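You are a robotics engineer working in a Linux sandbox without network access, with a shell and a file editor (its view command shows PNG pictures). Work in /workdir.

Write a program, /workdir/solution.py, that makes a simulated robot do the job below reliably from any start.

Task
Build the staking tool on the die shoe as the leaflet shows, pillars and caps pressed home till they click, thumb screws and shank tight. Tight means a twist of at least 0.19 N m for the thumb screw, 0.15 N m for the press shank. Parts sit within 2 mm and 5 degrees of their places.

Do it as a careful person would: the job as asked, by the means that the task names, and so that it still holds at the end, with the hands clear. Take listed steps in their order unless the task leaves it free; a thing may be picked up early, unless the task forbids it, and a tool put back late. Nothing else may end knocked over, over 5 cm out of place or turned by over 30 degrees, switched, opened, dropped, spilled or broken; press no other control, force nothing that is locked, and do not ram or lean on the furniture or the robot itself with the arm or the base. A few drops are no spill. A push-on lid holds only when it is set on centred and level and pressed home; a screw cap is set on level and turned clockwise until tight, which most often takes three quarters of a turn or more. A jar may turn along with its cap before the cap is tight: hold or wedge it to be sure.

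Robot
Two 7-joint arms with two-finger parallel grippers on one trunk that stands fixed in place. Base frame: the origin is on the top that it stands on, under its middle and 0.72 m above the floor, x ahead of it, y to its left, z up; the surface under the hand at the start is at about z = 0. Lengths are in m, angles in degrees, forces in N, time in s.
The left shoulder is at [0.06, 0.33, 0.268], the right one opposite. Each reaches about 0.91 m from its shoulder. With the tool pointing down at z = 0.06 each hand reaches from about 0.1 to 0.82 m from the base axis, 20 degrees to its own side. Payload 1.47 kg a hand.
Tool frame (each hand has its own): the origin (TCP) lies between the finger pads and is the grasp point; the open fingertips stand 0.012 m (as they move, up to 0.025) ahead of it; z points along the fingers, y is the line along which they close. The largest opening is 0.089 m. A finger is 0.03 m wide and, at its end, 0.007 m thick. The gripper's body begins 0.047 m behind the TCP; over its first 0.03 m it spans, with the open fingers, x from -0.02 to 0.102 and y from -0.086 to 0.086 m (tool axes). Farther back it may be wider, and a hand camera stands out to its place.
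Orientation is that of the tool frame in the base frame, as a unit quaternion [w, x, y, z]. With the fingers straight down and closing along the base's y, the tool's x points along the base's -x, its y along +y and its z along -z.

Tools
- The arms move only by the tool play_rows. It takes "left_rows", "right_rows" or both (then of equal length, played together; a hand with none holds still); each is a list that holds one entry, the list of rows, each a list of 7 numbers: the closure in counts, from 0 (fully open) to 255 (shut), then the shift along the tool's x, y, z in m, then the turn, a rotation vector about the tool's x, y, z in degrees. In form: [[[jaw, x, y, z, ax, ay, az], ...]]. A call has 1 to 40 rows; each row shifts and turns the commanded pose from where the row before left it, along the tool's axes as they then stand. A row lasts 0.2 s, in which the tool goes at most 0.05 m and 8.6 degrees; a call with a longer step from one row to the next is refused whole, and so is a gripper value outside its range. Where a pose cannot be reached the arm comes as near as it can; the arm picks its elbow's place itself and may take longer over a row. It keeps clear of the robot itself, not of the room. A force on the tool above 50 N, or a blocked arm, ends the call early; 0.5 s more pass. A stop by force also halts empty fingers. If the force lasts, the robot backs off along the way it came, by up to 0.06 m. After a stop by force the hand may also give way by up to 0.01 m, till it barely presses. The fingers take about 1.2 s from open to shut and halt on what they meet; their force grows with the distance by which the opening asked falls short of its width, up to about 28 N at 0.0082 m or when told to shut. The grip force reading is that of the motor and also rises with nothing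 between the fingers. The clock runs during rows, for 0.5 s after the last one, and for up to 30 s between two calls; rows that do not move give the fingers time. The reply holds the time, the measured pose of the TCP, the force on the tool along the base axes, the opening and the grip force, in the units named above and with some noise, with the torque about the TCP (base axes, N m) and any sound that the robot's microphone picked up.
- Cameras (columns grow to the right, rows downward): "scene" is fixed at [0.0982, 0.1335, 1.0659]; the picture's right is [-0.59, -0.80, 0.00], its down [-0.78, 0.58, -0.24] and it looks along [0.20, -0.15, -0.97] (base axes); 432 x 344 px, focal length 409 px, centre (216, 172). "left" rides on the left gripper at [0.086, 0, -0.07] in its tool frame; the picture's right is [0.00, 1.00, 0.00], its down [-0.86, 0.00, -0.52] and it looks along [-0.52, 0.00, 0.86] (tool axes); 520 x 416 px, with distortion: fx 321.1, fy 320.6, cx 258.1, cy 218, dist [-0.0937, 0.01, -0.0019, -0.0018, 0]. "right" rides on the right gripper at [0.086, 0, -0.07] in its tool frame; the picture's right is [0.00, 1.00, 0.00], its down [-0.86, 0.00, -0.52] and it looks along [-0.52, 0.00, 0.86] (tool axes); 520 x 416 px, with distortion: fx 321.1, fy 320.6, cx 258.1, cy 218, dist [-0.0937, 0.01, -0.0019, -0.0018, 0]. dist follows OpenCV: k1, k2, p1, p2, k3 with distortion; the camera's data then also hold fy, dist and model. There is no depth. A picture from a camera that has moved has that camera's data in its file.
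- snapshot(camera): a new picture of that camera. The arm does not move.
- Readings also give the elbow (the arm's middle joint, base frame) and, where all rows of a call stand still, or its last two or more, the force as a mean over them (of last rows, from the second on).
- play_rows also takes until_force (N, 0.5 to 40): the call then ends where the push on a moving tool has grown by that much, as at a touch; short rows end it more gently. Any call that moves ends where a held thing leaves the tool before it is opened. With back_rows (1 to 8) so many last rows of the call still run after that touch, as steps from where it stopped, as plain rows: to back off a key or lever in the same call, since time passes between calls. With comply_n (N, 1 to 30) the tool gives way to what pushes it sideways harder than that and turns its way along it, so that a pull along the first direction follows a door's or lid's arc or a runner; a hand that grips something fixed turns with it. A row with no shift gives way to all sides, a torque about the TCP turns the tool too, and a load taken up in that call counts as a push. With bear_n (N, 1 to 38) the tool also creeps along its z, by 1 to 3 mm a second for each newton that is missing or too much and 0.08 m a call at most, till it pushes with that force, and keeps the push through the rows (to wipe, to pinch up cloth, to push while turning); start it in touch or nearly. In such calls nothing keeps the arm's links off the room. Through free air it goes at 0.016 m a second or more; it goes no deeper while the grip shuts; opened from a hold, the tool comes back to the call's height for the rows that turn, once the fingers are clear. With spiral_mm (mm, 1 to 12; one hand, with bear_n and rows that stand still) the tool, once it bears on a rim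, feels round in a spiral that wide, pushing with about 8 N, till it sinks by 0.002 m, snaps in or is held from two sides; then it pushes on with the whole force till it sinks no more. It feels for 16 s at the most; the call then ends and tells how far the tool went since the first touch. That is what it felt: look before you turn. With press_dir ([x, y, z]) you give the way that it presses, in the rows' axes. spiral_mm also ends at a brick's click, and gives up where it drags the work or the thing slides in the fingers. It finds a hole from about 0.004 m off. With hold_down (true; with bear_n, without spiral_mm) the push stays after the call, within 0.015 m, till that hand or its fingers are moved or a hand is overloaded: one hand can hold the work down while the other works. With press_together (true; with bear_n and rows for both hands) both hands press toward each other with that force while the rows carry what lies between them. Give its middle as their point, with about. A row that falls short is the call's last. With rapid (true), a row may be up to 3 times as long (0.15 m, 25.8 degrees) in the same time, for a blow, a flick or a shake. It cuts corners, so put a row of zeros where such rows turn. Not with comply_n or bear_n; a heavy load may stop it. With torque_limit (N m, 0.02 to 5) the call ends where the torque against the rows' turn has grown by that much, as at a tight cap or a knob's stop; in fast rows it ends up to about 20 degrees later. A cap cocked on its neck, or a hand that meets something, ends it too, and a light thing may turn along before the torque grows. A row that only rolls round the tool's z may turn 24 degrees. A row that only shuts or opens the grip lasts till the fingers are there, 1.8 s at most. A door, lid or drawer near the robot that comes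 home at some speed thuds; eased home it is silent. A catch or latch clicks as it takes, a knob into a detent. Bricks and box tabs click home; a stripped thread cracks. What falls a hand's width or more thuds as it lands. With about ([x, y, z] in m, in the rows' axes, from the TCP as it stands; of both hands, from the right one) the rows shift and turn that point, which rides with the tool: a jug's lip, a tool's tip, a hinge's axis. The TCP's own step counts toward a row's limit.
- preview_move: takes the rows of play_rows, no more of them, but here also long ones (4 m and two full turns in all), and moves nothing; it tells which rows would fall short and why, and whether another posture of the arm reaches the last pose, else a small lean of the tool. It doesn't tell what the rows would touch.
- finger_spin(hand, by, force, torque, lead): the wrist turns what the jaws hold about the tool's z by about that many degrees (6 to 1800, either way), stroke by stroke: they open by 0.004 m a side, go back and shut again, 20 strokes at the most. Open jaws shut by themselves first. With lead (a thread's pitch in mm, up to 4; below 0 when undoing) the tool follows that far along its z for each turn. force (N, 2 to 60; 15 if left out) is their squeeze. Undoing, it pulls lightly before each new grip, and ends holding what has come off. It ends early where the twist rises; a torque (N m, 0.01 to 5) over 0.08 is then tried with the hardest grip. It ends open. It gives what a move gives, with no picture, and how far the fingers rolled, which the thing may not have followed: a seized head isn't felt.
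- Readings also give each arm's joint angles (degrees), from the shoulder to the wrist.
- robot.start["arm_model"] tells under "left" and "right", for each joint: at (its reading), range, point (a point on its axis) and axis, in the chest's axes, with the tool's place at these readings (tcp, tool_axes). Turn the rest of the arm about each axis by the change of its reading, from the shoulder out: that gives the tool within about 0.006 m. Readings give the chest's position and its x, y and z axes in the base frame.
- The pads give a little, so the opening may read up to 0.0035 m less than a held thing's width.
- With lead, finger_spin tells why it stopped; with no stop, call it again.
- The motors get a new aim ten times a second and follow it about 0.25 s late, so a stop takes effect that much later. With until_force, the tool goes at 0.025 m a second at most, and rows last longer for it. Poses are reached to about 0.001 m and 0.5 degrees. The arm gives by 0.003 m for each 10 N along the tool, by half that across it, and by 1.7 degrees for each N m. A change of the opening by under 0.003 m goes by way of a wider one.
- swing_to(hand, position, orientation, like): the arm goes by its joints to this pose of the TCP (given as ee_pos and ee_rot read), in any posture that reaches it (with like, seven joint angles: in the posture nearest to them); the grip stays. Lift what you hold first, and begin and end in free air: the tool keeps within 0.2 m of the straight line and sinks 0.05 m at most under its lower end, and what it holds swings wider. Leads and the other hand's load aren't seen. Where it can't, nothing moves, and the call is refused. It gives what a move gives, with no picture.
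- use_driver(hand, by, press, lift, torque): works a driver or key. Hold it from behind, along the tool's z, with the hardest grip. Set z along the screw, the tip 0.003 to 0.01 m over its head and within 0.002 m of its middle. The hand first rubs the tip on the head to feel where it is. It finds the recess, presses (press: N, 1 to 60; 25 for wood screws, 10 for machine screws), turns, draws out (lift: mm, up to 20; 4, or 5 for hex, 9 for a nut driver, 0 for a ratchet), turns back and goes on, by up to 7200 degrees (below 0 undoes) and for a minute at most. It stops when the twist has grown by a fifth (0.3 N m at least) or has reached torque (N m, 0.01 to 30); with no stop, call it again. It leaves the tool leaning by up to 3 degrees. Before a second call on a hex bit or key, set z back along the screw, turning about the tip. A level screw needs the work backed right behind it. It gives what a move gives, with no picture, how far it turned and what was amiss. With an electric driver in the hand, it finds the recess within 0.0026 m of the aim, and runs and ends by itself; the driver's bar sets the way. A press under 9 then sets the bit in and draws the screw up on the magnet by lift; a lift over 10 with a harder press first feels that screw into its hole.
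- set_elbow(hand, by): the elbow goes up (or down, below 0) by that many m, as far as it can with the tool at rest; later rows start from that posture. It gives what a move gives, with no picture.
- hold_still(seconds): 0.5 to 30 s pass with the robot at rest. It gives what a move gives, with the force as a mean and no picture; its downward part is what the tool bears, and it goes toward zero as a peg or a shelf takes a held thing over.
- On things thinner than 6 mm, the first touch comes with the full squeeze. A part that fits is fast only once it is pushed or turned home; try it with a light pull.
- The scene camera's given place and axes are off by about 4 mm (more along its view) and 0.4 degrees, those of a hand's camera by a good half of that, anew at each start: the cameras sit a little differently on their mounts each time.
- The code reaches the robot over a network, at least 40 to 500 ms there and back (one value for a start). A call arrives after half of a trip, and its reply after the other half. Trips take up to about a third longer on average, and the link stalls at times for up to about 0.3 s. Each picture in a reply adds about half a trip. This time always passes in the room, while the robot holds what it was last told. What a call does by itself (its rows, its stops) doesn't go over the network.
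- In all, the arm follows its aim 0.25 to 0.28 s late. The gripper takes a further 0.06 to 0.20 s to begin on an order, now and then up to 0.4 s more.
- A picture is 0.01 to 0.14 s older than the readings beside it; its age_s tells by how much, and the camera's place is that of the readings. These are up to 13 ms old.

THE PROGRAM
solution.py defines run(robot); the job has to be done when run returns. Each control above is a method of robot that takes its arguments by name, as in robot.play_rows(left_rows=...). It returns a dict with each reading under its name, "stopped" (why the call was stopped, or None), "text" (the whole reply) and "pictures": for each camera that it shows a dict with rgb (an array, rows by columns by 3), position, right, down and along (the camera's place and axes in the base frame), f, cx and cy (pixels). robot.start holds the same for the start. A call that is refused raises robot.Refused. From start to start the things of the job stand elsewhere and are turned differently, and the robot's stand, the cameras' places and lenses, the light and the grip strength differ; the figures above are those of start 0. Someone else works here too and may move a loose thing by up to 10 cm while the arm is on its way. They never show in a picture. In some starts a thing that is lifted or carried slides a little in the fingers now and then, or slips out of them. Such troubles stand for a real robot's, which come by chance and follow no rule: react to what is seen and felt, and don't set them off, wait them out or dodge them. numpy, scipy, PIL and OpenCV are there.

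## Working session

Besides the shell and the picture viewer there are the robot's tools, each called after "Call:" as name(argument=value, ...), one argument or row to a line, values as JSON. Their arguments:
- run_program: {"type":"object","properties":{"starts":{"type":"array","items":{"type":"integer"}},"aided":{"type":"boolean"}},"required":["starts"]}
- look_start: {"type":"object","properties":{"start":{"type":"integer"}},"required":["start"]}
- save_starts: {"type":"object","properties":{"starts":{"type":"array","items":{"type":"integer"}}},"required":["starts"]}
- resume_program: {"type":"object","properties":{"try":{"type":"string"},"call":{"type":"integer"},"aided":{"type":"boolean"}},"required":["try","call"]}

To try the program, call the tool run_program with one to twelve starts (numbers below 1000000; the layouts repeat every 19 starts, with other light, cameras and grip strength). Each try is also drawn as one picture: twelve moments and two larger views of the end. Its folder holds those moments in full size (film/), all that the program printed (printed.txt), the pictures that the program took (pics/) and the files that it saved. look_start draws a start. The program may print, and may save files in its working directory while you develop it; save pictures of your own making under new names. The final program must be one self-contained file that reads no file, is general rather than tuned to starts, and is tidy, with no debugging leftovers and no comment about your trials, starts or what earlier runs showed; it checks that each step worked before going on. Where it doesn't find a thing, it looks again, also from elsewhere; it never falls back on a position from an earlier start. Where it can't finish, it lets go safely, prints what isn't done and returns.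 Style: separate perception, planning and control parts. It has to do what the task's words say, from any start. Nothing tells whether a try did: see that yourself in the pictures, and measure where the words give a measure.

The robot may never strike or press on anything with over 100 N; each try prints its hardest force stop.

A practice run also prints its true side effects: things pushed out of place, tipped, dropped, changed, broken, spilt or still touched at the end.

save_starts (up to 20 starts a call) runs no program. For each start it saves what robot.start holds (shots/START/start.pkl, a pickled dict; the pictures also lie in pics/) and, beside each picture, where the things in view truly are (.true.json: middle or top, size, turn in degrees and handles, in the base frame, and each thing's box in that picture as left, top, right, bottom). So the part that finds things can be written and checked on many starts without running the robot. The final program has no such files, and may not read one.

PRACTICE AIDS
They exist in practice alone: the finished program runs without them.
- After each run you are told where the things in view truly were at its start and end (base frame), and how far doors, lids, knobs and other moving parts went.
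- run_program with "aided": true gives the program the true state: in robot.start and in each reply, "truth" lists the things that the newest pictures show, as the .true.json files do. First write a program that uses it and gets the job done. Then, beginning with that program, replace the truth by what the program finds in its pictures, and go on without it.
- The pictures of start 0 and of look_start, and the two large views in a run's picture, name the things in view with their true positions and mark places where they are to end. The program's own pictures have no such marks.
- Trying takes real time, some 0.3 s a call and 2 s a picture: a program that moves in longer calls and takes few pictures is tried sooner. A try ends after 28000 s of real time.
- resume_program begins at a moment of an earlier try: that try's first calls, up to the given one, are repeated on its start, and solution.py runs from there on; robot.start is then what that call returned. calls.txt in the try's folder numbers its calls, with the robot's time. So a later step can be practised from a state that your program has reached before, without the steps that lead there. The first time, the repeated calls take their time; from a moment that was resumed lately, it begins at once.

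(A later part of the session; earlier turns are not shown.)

View /workdir/tmp/x.png

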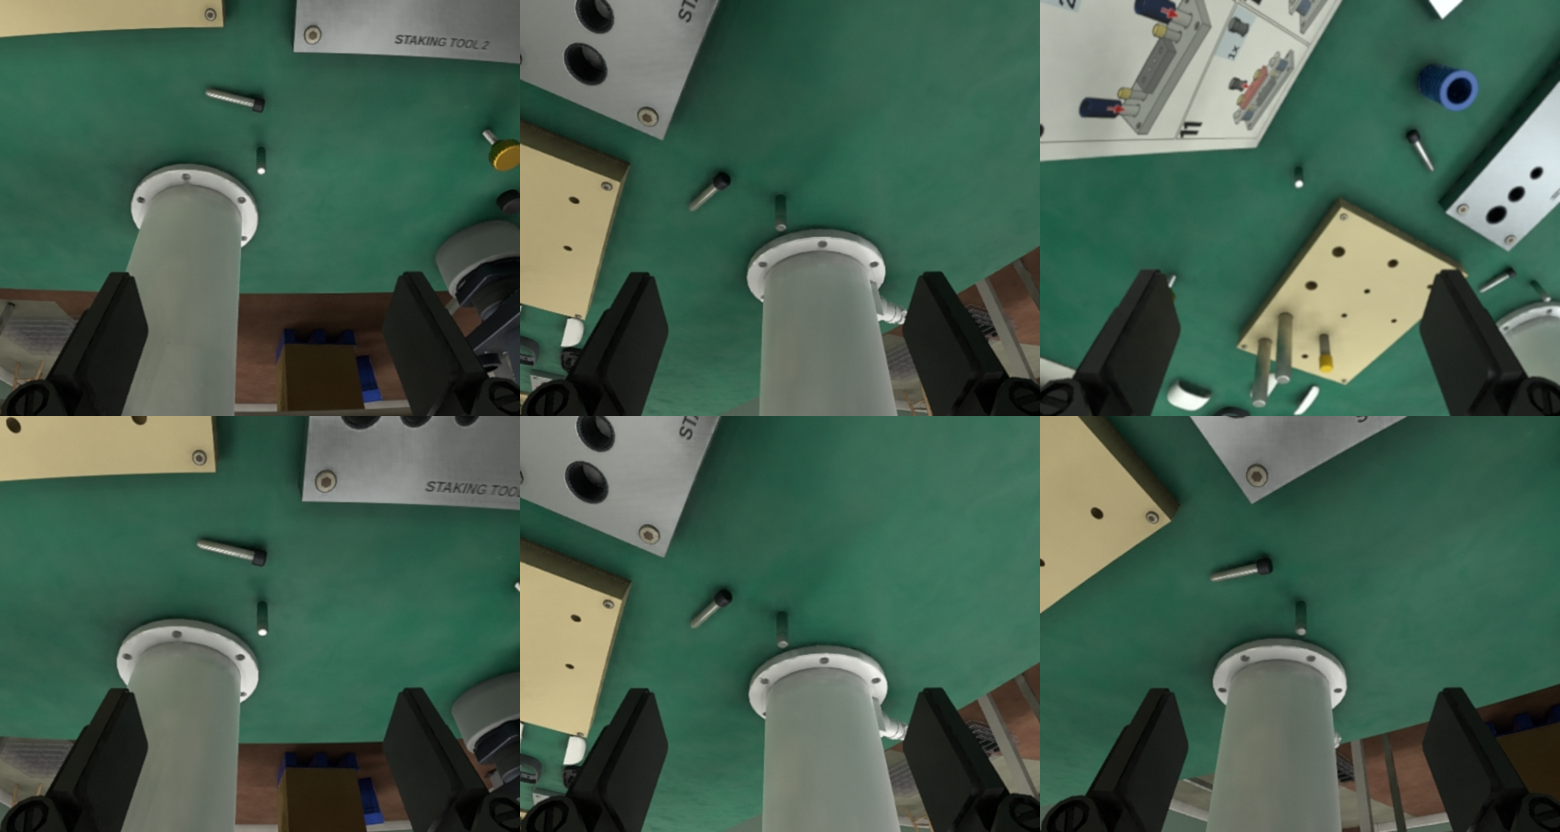

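```bash
cd /workdir; wc -l dev/src/*; cat dev/src/30_plan.py
```

```text
    99 dev/src/00_head.py
   288 dev/src/10_shapes.py
   104 dev/src/15_body.py
   454 dev/src/20_vision.py
   179 dev/src/25_scene.py
   415 dev/src/30_plan.py
   163 dev/src/40_control.py
   517 dev/src/50_job.py
  2219 total



# ==================================================================================================
# Planning: grips
# ==================================================================================================

PAD_FRICTION = 12.0
ALL_AROUND = np.arange(0, 360, 15)
ROLLS = np.add.outer([0, 180], [0, -5, 5, -10, 10, -18, 18, -30, 30]).ravel()

# Where a part is to go: its frame, the turns about the vertical that are as good, the height of the
# surface around it, from how far above it may be let go, and whether it has to be held along its axis.
Berth = namedtuple("Berth", "frame yaws deck leeway axial")

# A way to hold a part: the tool in the part's frame, the part's width there, which of its twin frames
# it takes in the berth, how far above that the fingers are clear of the deck, and the length in touch.
Grip = namedtuple("Grip", "cost tool width twin drop extent")


def shortage(value, enough):
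    """A cost that is 0 while the value is enough, and 1 where it is down to nothing."""
    return np.maximum(1 - value / enough, 0) ** 2


def pinch_frames(part):
    """The part's frame, spun in each way that leaves it alike and its y axis about level. Most level first."""
    if isinstance(part.shape, Block):
        frames = part.frame @ part.shape.twins[:2]
    else:
        level = np.degrees(np.arctan2(part.frame[2, 1], part.frame[2, 0])) if abs(part.axis[2]) < 0.9999 else 0
        frames = part.frame @ turn(Z, level + (ALL_AROUND if abs(part.axis[2]) > 0.9 else ROLLS))
    return frames[np.abs(frames[:, 2, 1]) < 0.55]


def grips_at_lean(shape, lying, berth, lean):
    """Grips with the tool turned this far from the part's axis, for the part lying in the given frame."""
    turned = turn(Y, lean) @ DOWN
    twin = min(shape.twins, key=lambda twin: (berth.frame @ twin @ turned)[2, 2].round(3))
    stands = np.array([lying, berth.frame @ twin])
    leans = np.degrees(np.arccos(np.clip(-(stands @ turned)[:, 2, 2], -1, 1)))
    if leans.max() > 95 or (berth.axial and leans[1] > 1):
        return []
    axes = turned[np.ix_([0, 2], [0, 2])]
    flank, halves = shape.flank[:, :2] @ axes, shape.flank[:, 2]
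    offsets = [0] if berth.axial else np.arange(-30, 31, 2) * MM
    depths = np.arange(max(flank[:, 1].min(), -45 * MM), min(flank[:, 1].max(), 20 * MM) + 8 * MM, 0.7 * MM)
    tips = np.array(list(itertools.product(offsets, depths)))
    corners = np.array([[tips[:, 0] + side * 15 * MM, 0 * tips[:, 0], tips[:, 1]] for side in (-1, 1)]).swapaxes(1, 2)
    floors = lying[2, 3] - shape.depth_below(lying), berth.deck
    spare = [transform(stand @ turned, corners)[..., 2].min(axis=0) - floor for stand, floor in zip(stands, floors)]
    drops = np.maximum(2.5 * MM - spare[1], 0)
    keep = (spare[0] > 0.4 * MM) & (drops <= berth.leeway + MM)
    tips, spare, drops = tips[keep], spare[0][keep], np.minimum(drops[keep], berth.leeway)

    behind = tips[:, 1:] - flank[:, 1]
    inside = np.minimum(PAD_HALF_WIDTH - np.abs(flank[:, 0] - tips[:, :1]), np.minimum(behind, PAD_LENGTH - behind))
    widest = ((inside > -2 * MM) * halves).max(axis=1, initial=0)
    touch = (inside > 0) & (halves > widest[:, None] - 0.6 * MM)
    shares = touch / np.maximum(touch.sum(axis=1, keepdims=True), 1)
    centres, bite = shares @ flank, (inside * touch).max(axis=1, initial=0)
    extent = np.sqrt(12 * np.maximum(shares @ (flank ** 2).sum(axis=1) - (centres ** 2).sum(axis=1), 1e-12))
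    levels = (stands @ turned)[:, 2, [2, 0]] * [1, -1]
    lever = np.abs((shape.balance @ axes - centres) @ levels.T).max(axis=1)
    strain = shape.weight * lever / (PAD_FRICTION * extent / 4)
    costs = (((leans / 50) ** 2).sum() + 0.7 * (leans[1] > 1) + 4 * shortage(extent, 14 * MM) + 3 * shortage(bite, 10 * MM) + 4 * strain ** 2
             + 0.5 * ((centres[:, 0] - tips[:, 0]) / PAD_HALF_WIDTH) ** 2 + 0.4 * shortage(spare, 4 * MM)
             + drops / 0.02 + 0.4 * (drops > 0) + (tips[:, 1] - flank[:, 1].min()) / 0.1)
    costs[(extent < 4 * MM) | (bite < 1.5 * MM) | (strain > 0.8)] = np.inf
    order = np.argsort(costs)[:np.isfinite(costs).sum()]
    order = order[np.unique(np.round(tips[order] / (8 * MM, 5 * MM)), axis=0, return_index=True)[1]]
    return [Grip(costs[k], turned @ shift([tips[k, 0], 0, tips[k, 1] - tip_reach(2 * widest[k])]), 2 * widest[k],
                 twin, drops[k], extent[k]) for k in order]


def blindness(shape, berth, grip):
    """A cost for a part that swivels easily in a grip, and would do so along the camera's line of sight."""
    eye = origin(berth.frame @ grip.twin @ grip.tool @ CAMERA_IN_TOOL)
    steepness = unit(eye - origin(berth.frame) + shape.size[2] / 2 * Z)[2] ** 2
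    return 0.1 * shape.size[2] / grip.extent * (1 - steepness) / (steepness + 0.1)


def grips(shape, lying, berth):
    """The grips that suit both where a part lies and its berth, best first."""
    found = [grip for lean in range(-180, 180, 15) for grip in grips_at_lean(shape, lying, berth, lean)]
    if abs(lying[2, 2]) < 0.99:
        found += [grip._replace(tool=grip.tool @ turn(Z, 180)) for grip in found]
    if berth.deck:
        found = [grip._replace(cost=grip.cost + blindness(shape, berth, grip)) for grip in found]
    return (grip for grip in sorted(found, key=lambda grip: grip.cost)
            if gaps(grip.tool[None], hand_boxes(grip.width)[3:], shape.cloud)[0] > 5 * MM)


# ==================================================================================================
# Planning: poses and paths
# ==================================================================================================

FAR = 0.03
BOX_MARGINS = np.array([0, 1, 2, 5, 5, 5, 6, 6])[:, None, None] * np.array([[-MM], [MM]])
FINGER_GAPS = {7 * MM: 0, 4 * MM: 0.5, 2 * MM: 1.5}
HAND_HEIGHT, LOAD_HEIGHT = 0.11, 0.075
BLIND_HEIGHT, BLIND_REACH = 0.32, 0.56
AWKWARD = 4

# A parked arm points outward, with its upper arm twisted so that the shoulder's bulge does so too.
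PARKED, READY = np.radians([(-160, 22, 100, 84, -22, 86, -76), (0, -23, 0, 125, 0, 78, -30)])

STROKES = np.vstack([ring(length, 0, len(ALL_AROUND)) for length in (0.05, 0.08, 0.11)])
SHOVING_TURNS = np.array([turn(X, roll) @ turn(Y, pitch) @ turn(Z, yaw) @ DOWN for roll, pitch, yaw
                          in itertools.product((0, -25, 25, -40, 40), (0, -15, 15, -30, 30), (0, 180))])
SHUT_FINGERS = np.vstack([Solid(corners).cloud(5 * MM) for corners in hand_corners(hand_boxes(0)[:3])])

Reach = namedtuple("Reach", "cost side frame posture opening")
Transfer = namedtuple("Transfer", "cost pick place grip drop")


def gaps(frames, boxes, points):
    """For each frame, how far the points stay from the boxes and their mirror images, up to FAR."""
    extremes = transform(frames, hand_corners(boxes).reshape(-1, 3)).reshape(-1, 3)
    points = points[((points > extremes.min(axis=0) - FAR) & (points < extremes.max(axis=0) + FAR)).all(axis=1)]
    x, y, z = np.moveaxis(np.float32((points - origin(frames)[:, None]) @ frames[:, :3, :3]), 2, 0).copy()
    y = np.abs(y)
    least = np.full(len(frames), FAR)
    for (x0, y0, z0), (x1, y1, z1) in np.float32(boxes):
        beyond = functools.reduce(np.maximum, (x0 - x, x - x1, y0 - y, y - y1, z0 - z, z - z1))
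        least = np.minimum(least, beyond.min(axis=1, initial=FAR))
    return least


def lowest(frames, boxes):
    return transform(frames, hand_corners(boxes).reshape(-1, 3))[..., 2].min(axis=-1)


def worst_past_start(costs):
    """The highest of the costs along a path, which may begin in a spot that is too tight."""
    tight = np.isfinite(costs[:8]).argmax()
    return costs[tight:].max() + 0.2 * tight


def shoving_frames(points, stroke):
    """Frames from which the flat of the shut fingers, led along the stroke, catches these points; and their costs."""
    lane = shift(points.mean(axis=0)) @ turn(Z, np.degrees(np.arctan2(-stroke[0], stroke[1])))
    points, fingers = transform(inverse(lane), points), transform(SHOVING_TURNS, SHUT_FINGERS)
    heights = points[:, 2].min() + 2 * MM - fingers[..., 2].min(axis=1)
    fronts = np.where(fingers[..., 2] + heights[:, None] < points[:, 2].max(), fingers[..., 1], -1).max(axis=1)
    starts = np.c_[-tip_reach(0) * SHOVING_TURNS[:, 0, 2], points[:, 1].min() - 4 * MM - fronts, heights]
    offsets = np.arange(-14, 15, 2)[:, None] * MM
    frames = shift(starts + offsets[..., None] * X) @ SHOVING_TURNS
    rear = points[points[:, 1] < points[:, 1].min() + max(8 * MM, np.ptp(points[:, 1]) / 4)]
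    local, way = (rear - origin(frames)[..., None, :]) @ frames[..., :3, :3], frames[..., 1:2, :3]
    met = local - way * (local[..., 1:2] / way[..., 1:2] - 7 * MM / np.abs(way[..., 1:2]))
    bites = np.minimum(PAD_HALF_WIDTH - np.abs(met[..., 0]), tip_reach(0) - met[..., 2]).max(axis=-1)
    costs = 6 * shortage(bites, 8 * MM) + (offsets / 0.015) ** 2 + 2 * (1 + SHOVING_TURNS[:, 2, 2])
    return lane @ frames[bites > 1.5 * MM], costs[bites > 1.5 * MM]


class Surroundings:
    """What there is to keep clear of: firm things, loose parts, clutter, the table and the wall."""

    def __init__(self, scene, trunk, without=None):
        def cloud(things):
            return np.vstack([np.zeros((0, 3))] + [thing.cloud() for thing in things if thing is not without])

        self.firm = np.vstack([trunk, cloud(scene.fixtures + scene.built)])
        self.loose, self.clutter = cloud(scene.loose), scene.clutter.cloud()
        if without is not None:
            self.clutter = self.clutter[cKDTree(without.cloud()).query(self.clutter)[0] > 6 * MM]
        self.tree = cKDTree(np.vstack([self.firm[self.firm[:, 2] < COLUMN_HEIGHT], self.loose]))
        self.wall = next((leaflet.bounds()[1, 0] for leaflet in scene.all_of(LEAFLET)), BLIND_REACH)

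    def hand_costs(self, frames, boxes, enough):
        """The cost of having the hand at each frame, which is nil where it has enough room."""
        corners = transform(frames, hand_corners(boxes).reshape(-1, 3))
        costs = np.full(len(frames), np.inf)
        inside = np.flatnonzero((corners[..., 2] > 0.2 * MM).all(axis=1) & (corners[..., 0] < self.wall).all(axis=1))
        if len(inside):
            firm, loose, clutter = (gaps(frames[inside], boxes, points) for points in (self.firm, self.loose, self.clutter))
            costs[inside] = (2 * shortage(firm, enough) + 3 * shortage(loose, enough) + 2 * shortage(clutter, enough)
                             + np.where(firm < 0.3 * MM, np.inf, 0) + 4 * (loose < 0))
        return costs


class Planner:
    """Chooses arms, poses and paths."""

    def __init__(self, chains, scene):
        self.chains, self.scene = chains, scene
        trunk = trunk_solids((chain.shoulder for chain in chains.values()), ELBOW_HEIGHT)
        self.trunk = np.vstack([solid.cloud(7 * MM) for solid in trunk])
        self.parks, self.readies = ({side: Reach(0, side, chain.forward(posture)[0], posture, FULL_OPENING)
                                     for side, chain in chains.items()} for posture in (PARKED, READY))
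        self.columns = cKDTree([chain.shoulder[:2] for chain in chains.values()])
        self.other_arms = {side: cKDTree(self._parked_axis(other)) for side, other in itertools.permutations(chains)}
        self.failed = []

    def _parked_axis(self, side):
        """Points along the middle of a parked arm, from the table on."""
        spine = self.chains[side].spine(self.parks[side].posture)
        return np.linspace(np.vstack([spine[0] * [1, 1, 0], spine[:-1]]), spine, 12).reshape(-1, 3)

    def _arm_costs(self, side, postures, surroundings):
        """The cost of each posture for coming near a joint's limit, full stretch, the robot itself or the room."""
        chain, other = self.chains[side], self.other_arms[side]
        slack = np.degrees(np.minimum(postures - chain.limits[:, 0], chain.limits[:, 1] - postures))
        spine, tools = chain.spine(postures), chain.forward(postures)[0]
        eye, palm = origin(tools @ CAMERA_IN_TOOL), transform(tools, np.outer([-0.05, -0.1], Z))
        points = np.linspace(spine[:, :-1], spine[:, 1:], 7)
        upper_arm, points = points[:, :, 0], points[:, :, 1:]
        distances = [surroundings.tree.query(points, distance_upper_bound=0.12)[0], points[..., 2], surroundings.wall - points[..., 0]]
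        room = np.min([(np.min(distances, axis=(0, 1)) - chain.LINK_RADII[1:]).min(axis=1),
                       (other.query(points)[0].min(axis=0) - [0.17, 0.145, 0.14]).min(axis=1),
                       3 * (self.columns.query(palm[..., :2])[0] - [0.121, 0.128]).min(axis=1),
                       other.query(eye)[0] - 0.125, np.linalg.norm(upper_arm - eye, axis=2).min(axis=0) - 0.11], axis=0)
        costs = (2 * shortage(slack, 25).sum(axis=1) + shortage(np.abs(postures[:, 5]), 0.35) + 3 * shortage(room, 0.05)
                 + 4 * shortage(postures[:, 3] - chain.STRAIGHT_ELBOW, 0.8) + 4 * shortage(chain.FOLDED_ELBOW - postures[:, 3], 0.35)
                 + 0.05 * (postures[:, [2, 4, 6]] ** 2).sum(axis=1) + 0.3 * np.maximum(postures[:, 1], 0) ** 2)
        return np.where((slack.min(axis=1) < 3) | (room < 3 * MM), np.inf, costs)

    def _best_reach(self, side, frames, costs, openings, surroundings, start=None):
        """The cheapest of these frames for an arm, with its way from a start posture counted, if any."""
        keep = np.argsort(costs)[:min(np.isfinite(costs).sum(), 48)]
        if not len(keep):
            return Reach(np.inf, side, None, None, None)
        chain = self.chains[side]
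        postures, solved = chain.solve(frames[keep], chain.upright(frames[keep]))
        frames, costs = frames[keep], costs[keep] + np.where(solved, self._arm_costs(side, postures, surroundings), np.inf)
        if start is not None:
            costs += 0.15 * np.abs(postures - start).max(axis=1)
        for failed in self.failed:
            if failed.side == side:
                alike = np.abs(frames - failed.frame)[:, :3] < [0.3, 0.3, 0.3, 0.03]
                costs += 3 * alike.all(axis=(1, 2)) + alike[..., 3].all(axis=1)
        best = costs.argmin()
        return Reach(costs[best], side, frames[best], postures[best], openings[keep[best]])

    @staticmethod
    def _finger_costs(frames, width, surroundings):
        """The cost of standing at each frame with the fingers open about this width, and that opening."""
        costs, openings = np.full(len(frames), np.inf), np.zeros(len(frames))
        for gap, penalty in FINGER_GAPS.items():
            if costs.min() > penalty + 0.3:
                boxes = hand_boxes(width + 2 * gap) + BOX_MARGINS
                boxes[0, 0, 1], boxes[0, 1, 2] = width / 2, tip_reach(width)
                trial = penalty + surroundings.hand_costs(frames, boxes, 6 * MM)
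                costs, openings = np.minimum(trial, costs), np.where(trial < costs, width + 2 * gap, openings)
        return costs, openings

    def _places(self, berth, grip, width, surroundings):
        """The tool's frames for letting go in the berth, their costs and openings, and their heights above it."""
        drops = np.unique(np.minimum(grip.drop + np.array([0, 5, 10]) * MM, berth.leeway))
        yaws, drops = np.array(list(itertools.product(berth.yaws, drops))).T
        frames = shift(origin(berth.frame) + np.outer(drops, Z)) @ turn(Z, yaws) @ pose(berth.frame[:3, :3]) @ grip.twin @ grip.tool
        costs, openings = self._finger_costs(frames, width, surroundings)
        return frames, costs + (drops - grip.drop) / 0.01, openings

    def transfer(self, part, berth, active):
        """The best way to take a part to a berth, or None. The arm that is active is slightly preferred."""
        surroundings, pinches = Surroundings(self.scene, self.trunk, without=part), pinch_frames(part)
        best = Transfer(np.inf, None, None, None, None)
        for grip in itertools.islice(grips(part.shape, pinches[0], berth), 200) if len(pinches) else ():
            if grip.cost + 0.8 > best.cost:
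                break
            self.scene.keep_alive()
            picks = pinches @ grip.tool
            costs, openings = self._finger_costs(picks, part.shape.size[1], surroundings)
            costs += 4 * picks[:, 2, 1] ** 2
            if grip.cost + costs.min() + 0.3 > best.cost or np.isinf(costs.min()):
                continue
            places = self._places(berth, grip, part.shape.size[1], surroundings)
            for side in self.chains:
                pick = self._best_reach(side, picks, costs, openings, surroundings)
                if grip.cost + pick.cost + places[1].min() < best.cost:
                    place = self._best_reach(side, *places, surroundings, start=pick.posture)
                    cost = grip.cost + pick.cost + place.cost + 0.2 * (side != active)
                    if cost < best.cost and self.route(pick, place, Thing(part.shape, inverse(grip.tool))):
                        drop = (place.frame @ inverse(grip.tool))[2, 3] - berth.frame[2, 3]
                        best = Transfer(cost, pick, place, grip, drop)
        return best if best.pick else None

    def free_berths(self, shape, rest, near):
        """Berths on the open mat for a shape at this rest, the roomiest and nearest first."""
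        surroundings, grid = Surroundings(self.scene, self.trunk), Grid([(0.24, -0.5), (0.48, 0.5)], 0.02)
        spots = grid.points(np.argwhere(np.ones(grid.size)), 0)
        obstacles = np.vstack([surroundings.firm, surroundings.loose, surroundings.clutter])
        room = cKDTree(obstacles[:, :2]).query(spots[:, :2])[0]
        costs = 6 * shortage(room, 0.08 + shape.size[0] / 2) + np.linalg.norm(spots[:, :2] - near[:2], axis=1)
        for _ in range(3):
            spot = spots[costs.argmin()]
            costs[np.linalg.norm(spots - spot, axis=1) < 0.1] = np.inf
            yield Berth(shift(spot + shape.depth_below(rest) * Z) @ rest, ALL_AROUND, 0, 10 * MM, False)

    def restaging(self, part, active):
        """A transfer of a part to the open mat, upright unless that is much harder, or None."""
        ranked = []
        for number, rest in enumerate(part.shape.staging_rests()):
            berths = itertools.islice(self.free_berths(part.shape, rest, part.position), 2)
            if plan := next(filter(None, (self.transfer(part, berth, active) for berth in berths)), None):
                ranked.append((plan.cost + 6 * number, plan))
        return min(ranked, key=lambda pair: pair[0])[1] if ranked else None

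    def shove(self, part, postures):
        """A reach beside a part, and the stroke from there by which shut fingers push it into the open; or None."""
        surroundings, points = Surroundings(self.scene, self.trunk, without=part), part.cloud()
        obstacles = np.vstack([surroundings.firm, surroundings.loose, surroundings.clutter])
        tree = cKDTree(obstacles[obstacles[:, 2] > points[:, 2].min() + 2 * MM])
        strokes, core = STROKES @ self.scene.all_of(SHOE)[0].frame[:3, :3].T, (points[::4] + part.position) / 2
        passing = tree.query(core + np.multiply.outer(np.linspace(0.1, 1, 12), strokes)[:, :, None])[0].min(axis=(0, 2))
        room = tree.query(part.position + strokes + np.outer([0, 0.07], Z)[:, None])[0]
        ranks = 0.5 * shortage(passing, 0.01) + 2 * shortage(room, 0.1).sum(axis=0) + 2 * np.linalg.norm(strokes, axis=1)
        ranks[passing < min(3 * MM, tree.query(core)[0].min() - MM)] = np.inf
        boxes, best, least = hand_boxes(0) + BOX_MARGINS, None, np.inf
        for rank, stroke in sorted(zip(ranks, strokes), key=lambda pair: pair[0]):
            if rank + 0.5 >= least:
                break
            self.scene.keep_alive()
            frames, costs = shoving_frames(points, stroke)
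            crowding = np.zeros(len(costs))
            for share in (0, 1, 0.3, 0.6):
                keep = costs + crowding < min(2 * AWKWARD, least - rank)
                frames, costs = frames[keep], costs[keep]
                crowding = np.maximum(crowding[keep], surroundings.hand_costs(shift(share * stroke) @ frames, boxes, 4 * MM))
            reach = self._either_arm(frames, costs + crowding, 0, surroundings, postures)
            if reach and rank + reach.cost < least:
                best, least = (reach, stroke), rank + reach.cost
        return best

    def put_down(self, load, side, near):
        """A reach for letting go of the load on the open mat, upright if the grip allows, or None."""
        surroundings, width = Surroundings(self.scene, self.trunk), np.ptp(load.bounds()[:, 1])
        for rest in load.shape.staging_rests():
            for berth, twin in itertools.product(self.free_berths(load.shape, rest, near), load.shape.twins):
                grip = Grip(0, inverse(load.frame), None, twin, 0, None)
                reach = self._best_reach(side, *self._places(berth, grip, width, surroundings), surroundings)
                if np.isfinite(reach.cost):
                    return reach
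        return None

    def above(self, thing, reach, opening, postures):
        """A reach straight down onto a thing, with the fingertips this far below its top."""
        surroundings = Surroundings(self.scene, self.trunk, without=thing)
        height = thing.bounds()[1, 2] - reach + tip_reach(opening)
        frames = shift([*thing.position[:2], height]) @ turn(Z, ALL_AROUND) @ DOWN
        costs = surroundings.hand_costs(frames, hand_boxes(opening) + BOX_MARGINS, 6 * MM)
        return self._either_arm(frames, costs, opening, surroundings, postures)

    def _either_arm(self, frames, costs, opening, surroundings, postures):
        reaches = [self._best_reach(side, frames, costs, np.full(len(frames), opening), surroundings, posture)
                   for side, posture in postures.items()]
        best = min(reaches, key=lambda reach: reach.cost)
        return best if np.isfinite(best.cost) else None

    def view(self, point, distance, tilt, postures, seen_from=()):
        """A reach from which a camera looks at a point, about this far from the vertical, or None.

        postures holds the arms that may be used. Directions from which it was seen already are avoided.
        """
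        surroundings = Surroundings(self.scene, self.trunk)
        yaws, leans, distances = np.array(list(itertools.product(
            ALL_AROUND[::2], (-15, 0, 15, 31, 46), (distance, distance + 0.07)))).T
        cameras = shift(point) @ turn(Z, yaws) @ turn(Y, -leans) @ DOWN @ pose(CAMERA_IN_TOOL[:3, :3]) @ shift(np.outer(-distances, Z))
        frames, sights = cameras @ inverse(CAMERA_IN_TOOL), -cameras[:, :3, 2]
        boxes = hand_boxes(FULL_OPENING) + BOX_MARGINS
        rays = point + np.multiply.outer(np.arange(0.04, distance, 0.008), sights)
        hidden = (surroundings.tree.query(rays, distance_upper_bound=0.012)[0] < 0.012).any(axis=0)
        costs = (((np.degrees(np.arccos(sights[:, 2].clip(-1, 1))) - tilt) / 20) ** 2 + 12 * (distances - distance) + 3 * hidden
                 + sum(3 * shortage(np.linalg.norm(sights - unit(eye - point), axis=1), 0.9) for eye in seen_from))
        costs[lowest(frames, boxes) < HAND_HEIGHT - 0.01] = np.inf
        costs += surroundings.hand_costs(frames, boxes, 0.02)
        return self._either_arm(frames, costs, FULL_OPENING, surroundings, postures)

    def route(self, start, goal, load=None):
        """Reaches through which to swing from above one pose to above another, or None.

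        load is the thing in the hand, placed in the tool's frame.
        """
        surroundings = Surroundings(self.scene, self.trunk)
        direct = self._leg(start, goal, load, surroundings)
        if direct:
            return direct
        out = self._leg(start, self.readies[start.side]._replace(opening=min(start.opening, goal.opening)), load, surroundings)
        onward = out and self._leg(out[-1], goal, load, surroundings)
        return onward and out + onward

    def escape(self, start, goal, load):
        """A route for an arm that is hemmed in, or None. It leaves the first swing, high up, to the robot."""
        onward = self.route(self.readies[start.side]._replace(opening=start.opening), goal, load)
        return onward and [start._replace(frame=shift(max(0.25 - start.frame[2, 3], 0) * Z) @ start.frame), *onward]

    def _leg(self, start, goal, load, surroundings):
        """The best way that keeps close to a straight swing by the joints."""
        chain = self.chains[start.side]
        boxes = hand_boxes(min(start.opening, goal.opening)) + BOX_MARGINS
        floor = BLIND_HEIGHT if not self.scene.fixtures else LOAD_HEIGHT if load else HAND_HEIGHT
        if load:
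            boxes = np.concatenate([boxes, [load.bounds()]])
        hops = np.ceil((np.abs(goal.posture - start.posture) / np.radians([50] * 6 + [130])).max())
        best, least = None, np.inf
        for rise, tuck in sorted(itertools.product(np.arange(0, 0.26, 0.025), (0, 0.08, 0.16)), key=sum):
            if 8 * (rise + tuck) >= least:
                break
            keys = np.linspace(start.posture, goal.posture, 1 + int(max(hops, 3 if tuck else 1)))
            frames = chain.forward(keys)[0]
            frames[0], frames[-1] = start.frame, goal.frame
            frames[1:-1, :2, 3] -= tuck * unit(frames[1:-1, :2, 3] - chain.shoulder[:2])
            frames[:, 2, 3] += np.maximum(floor + rise - lowest(frames, boxes), 0)
            keys, solved = chain.solve(frames, keys)
            path = np.concatenate([np.linspace(a, b, 2 + int(np.abs(b - a).max() / 0.05)) for a, b in zip(keys, keys[1:])])
            tools = chain.forward(path)[0]
            if not solved.all() or lowest(tools, boxes).min() < floor - 0.015:
                continue
            cost = (8 * (rise + tuck) + 4 * worst_past_start(surroundings.hand_costs(tools, boxes, 0.018))
                    + 0.3 * worst_past_start(self._arm_costs(start.side, path, surroundings)))
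            if cost < least:
                best, least = [goal._replace(frame=frame, posture=key) for frame, key in zip(frames, keys)], cost
        return best
```

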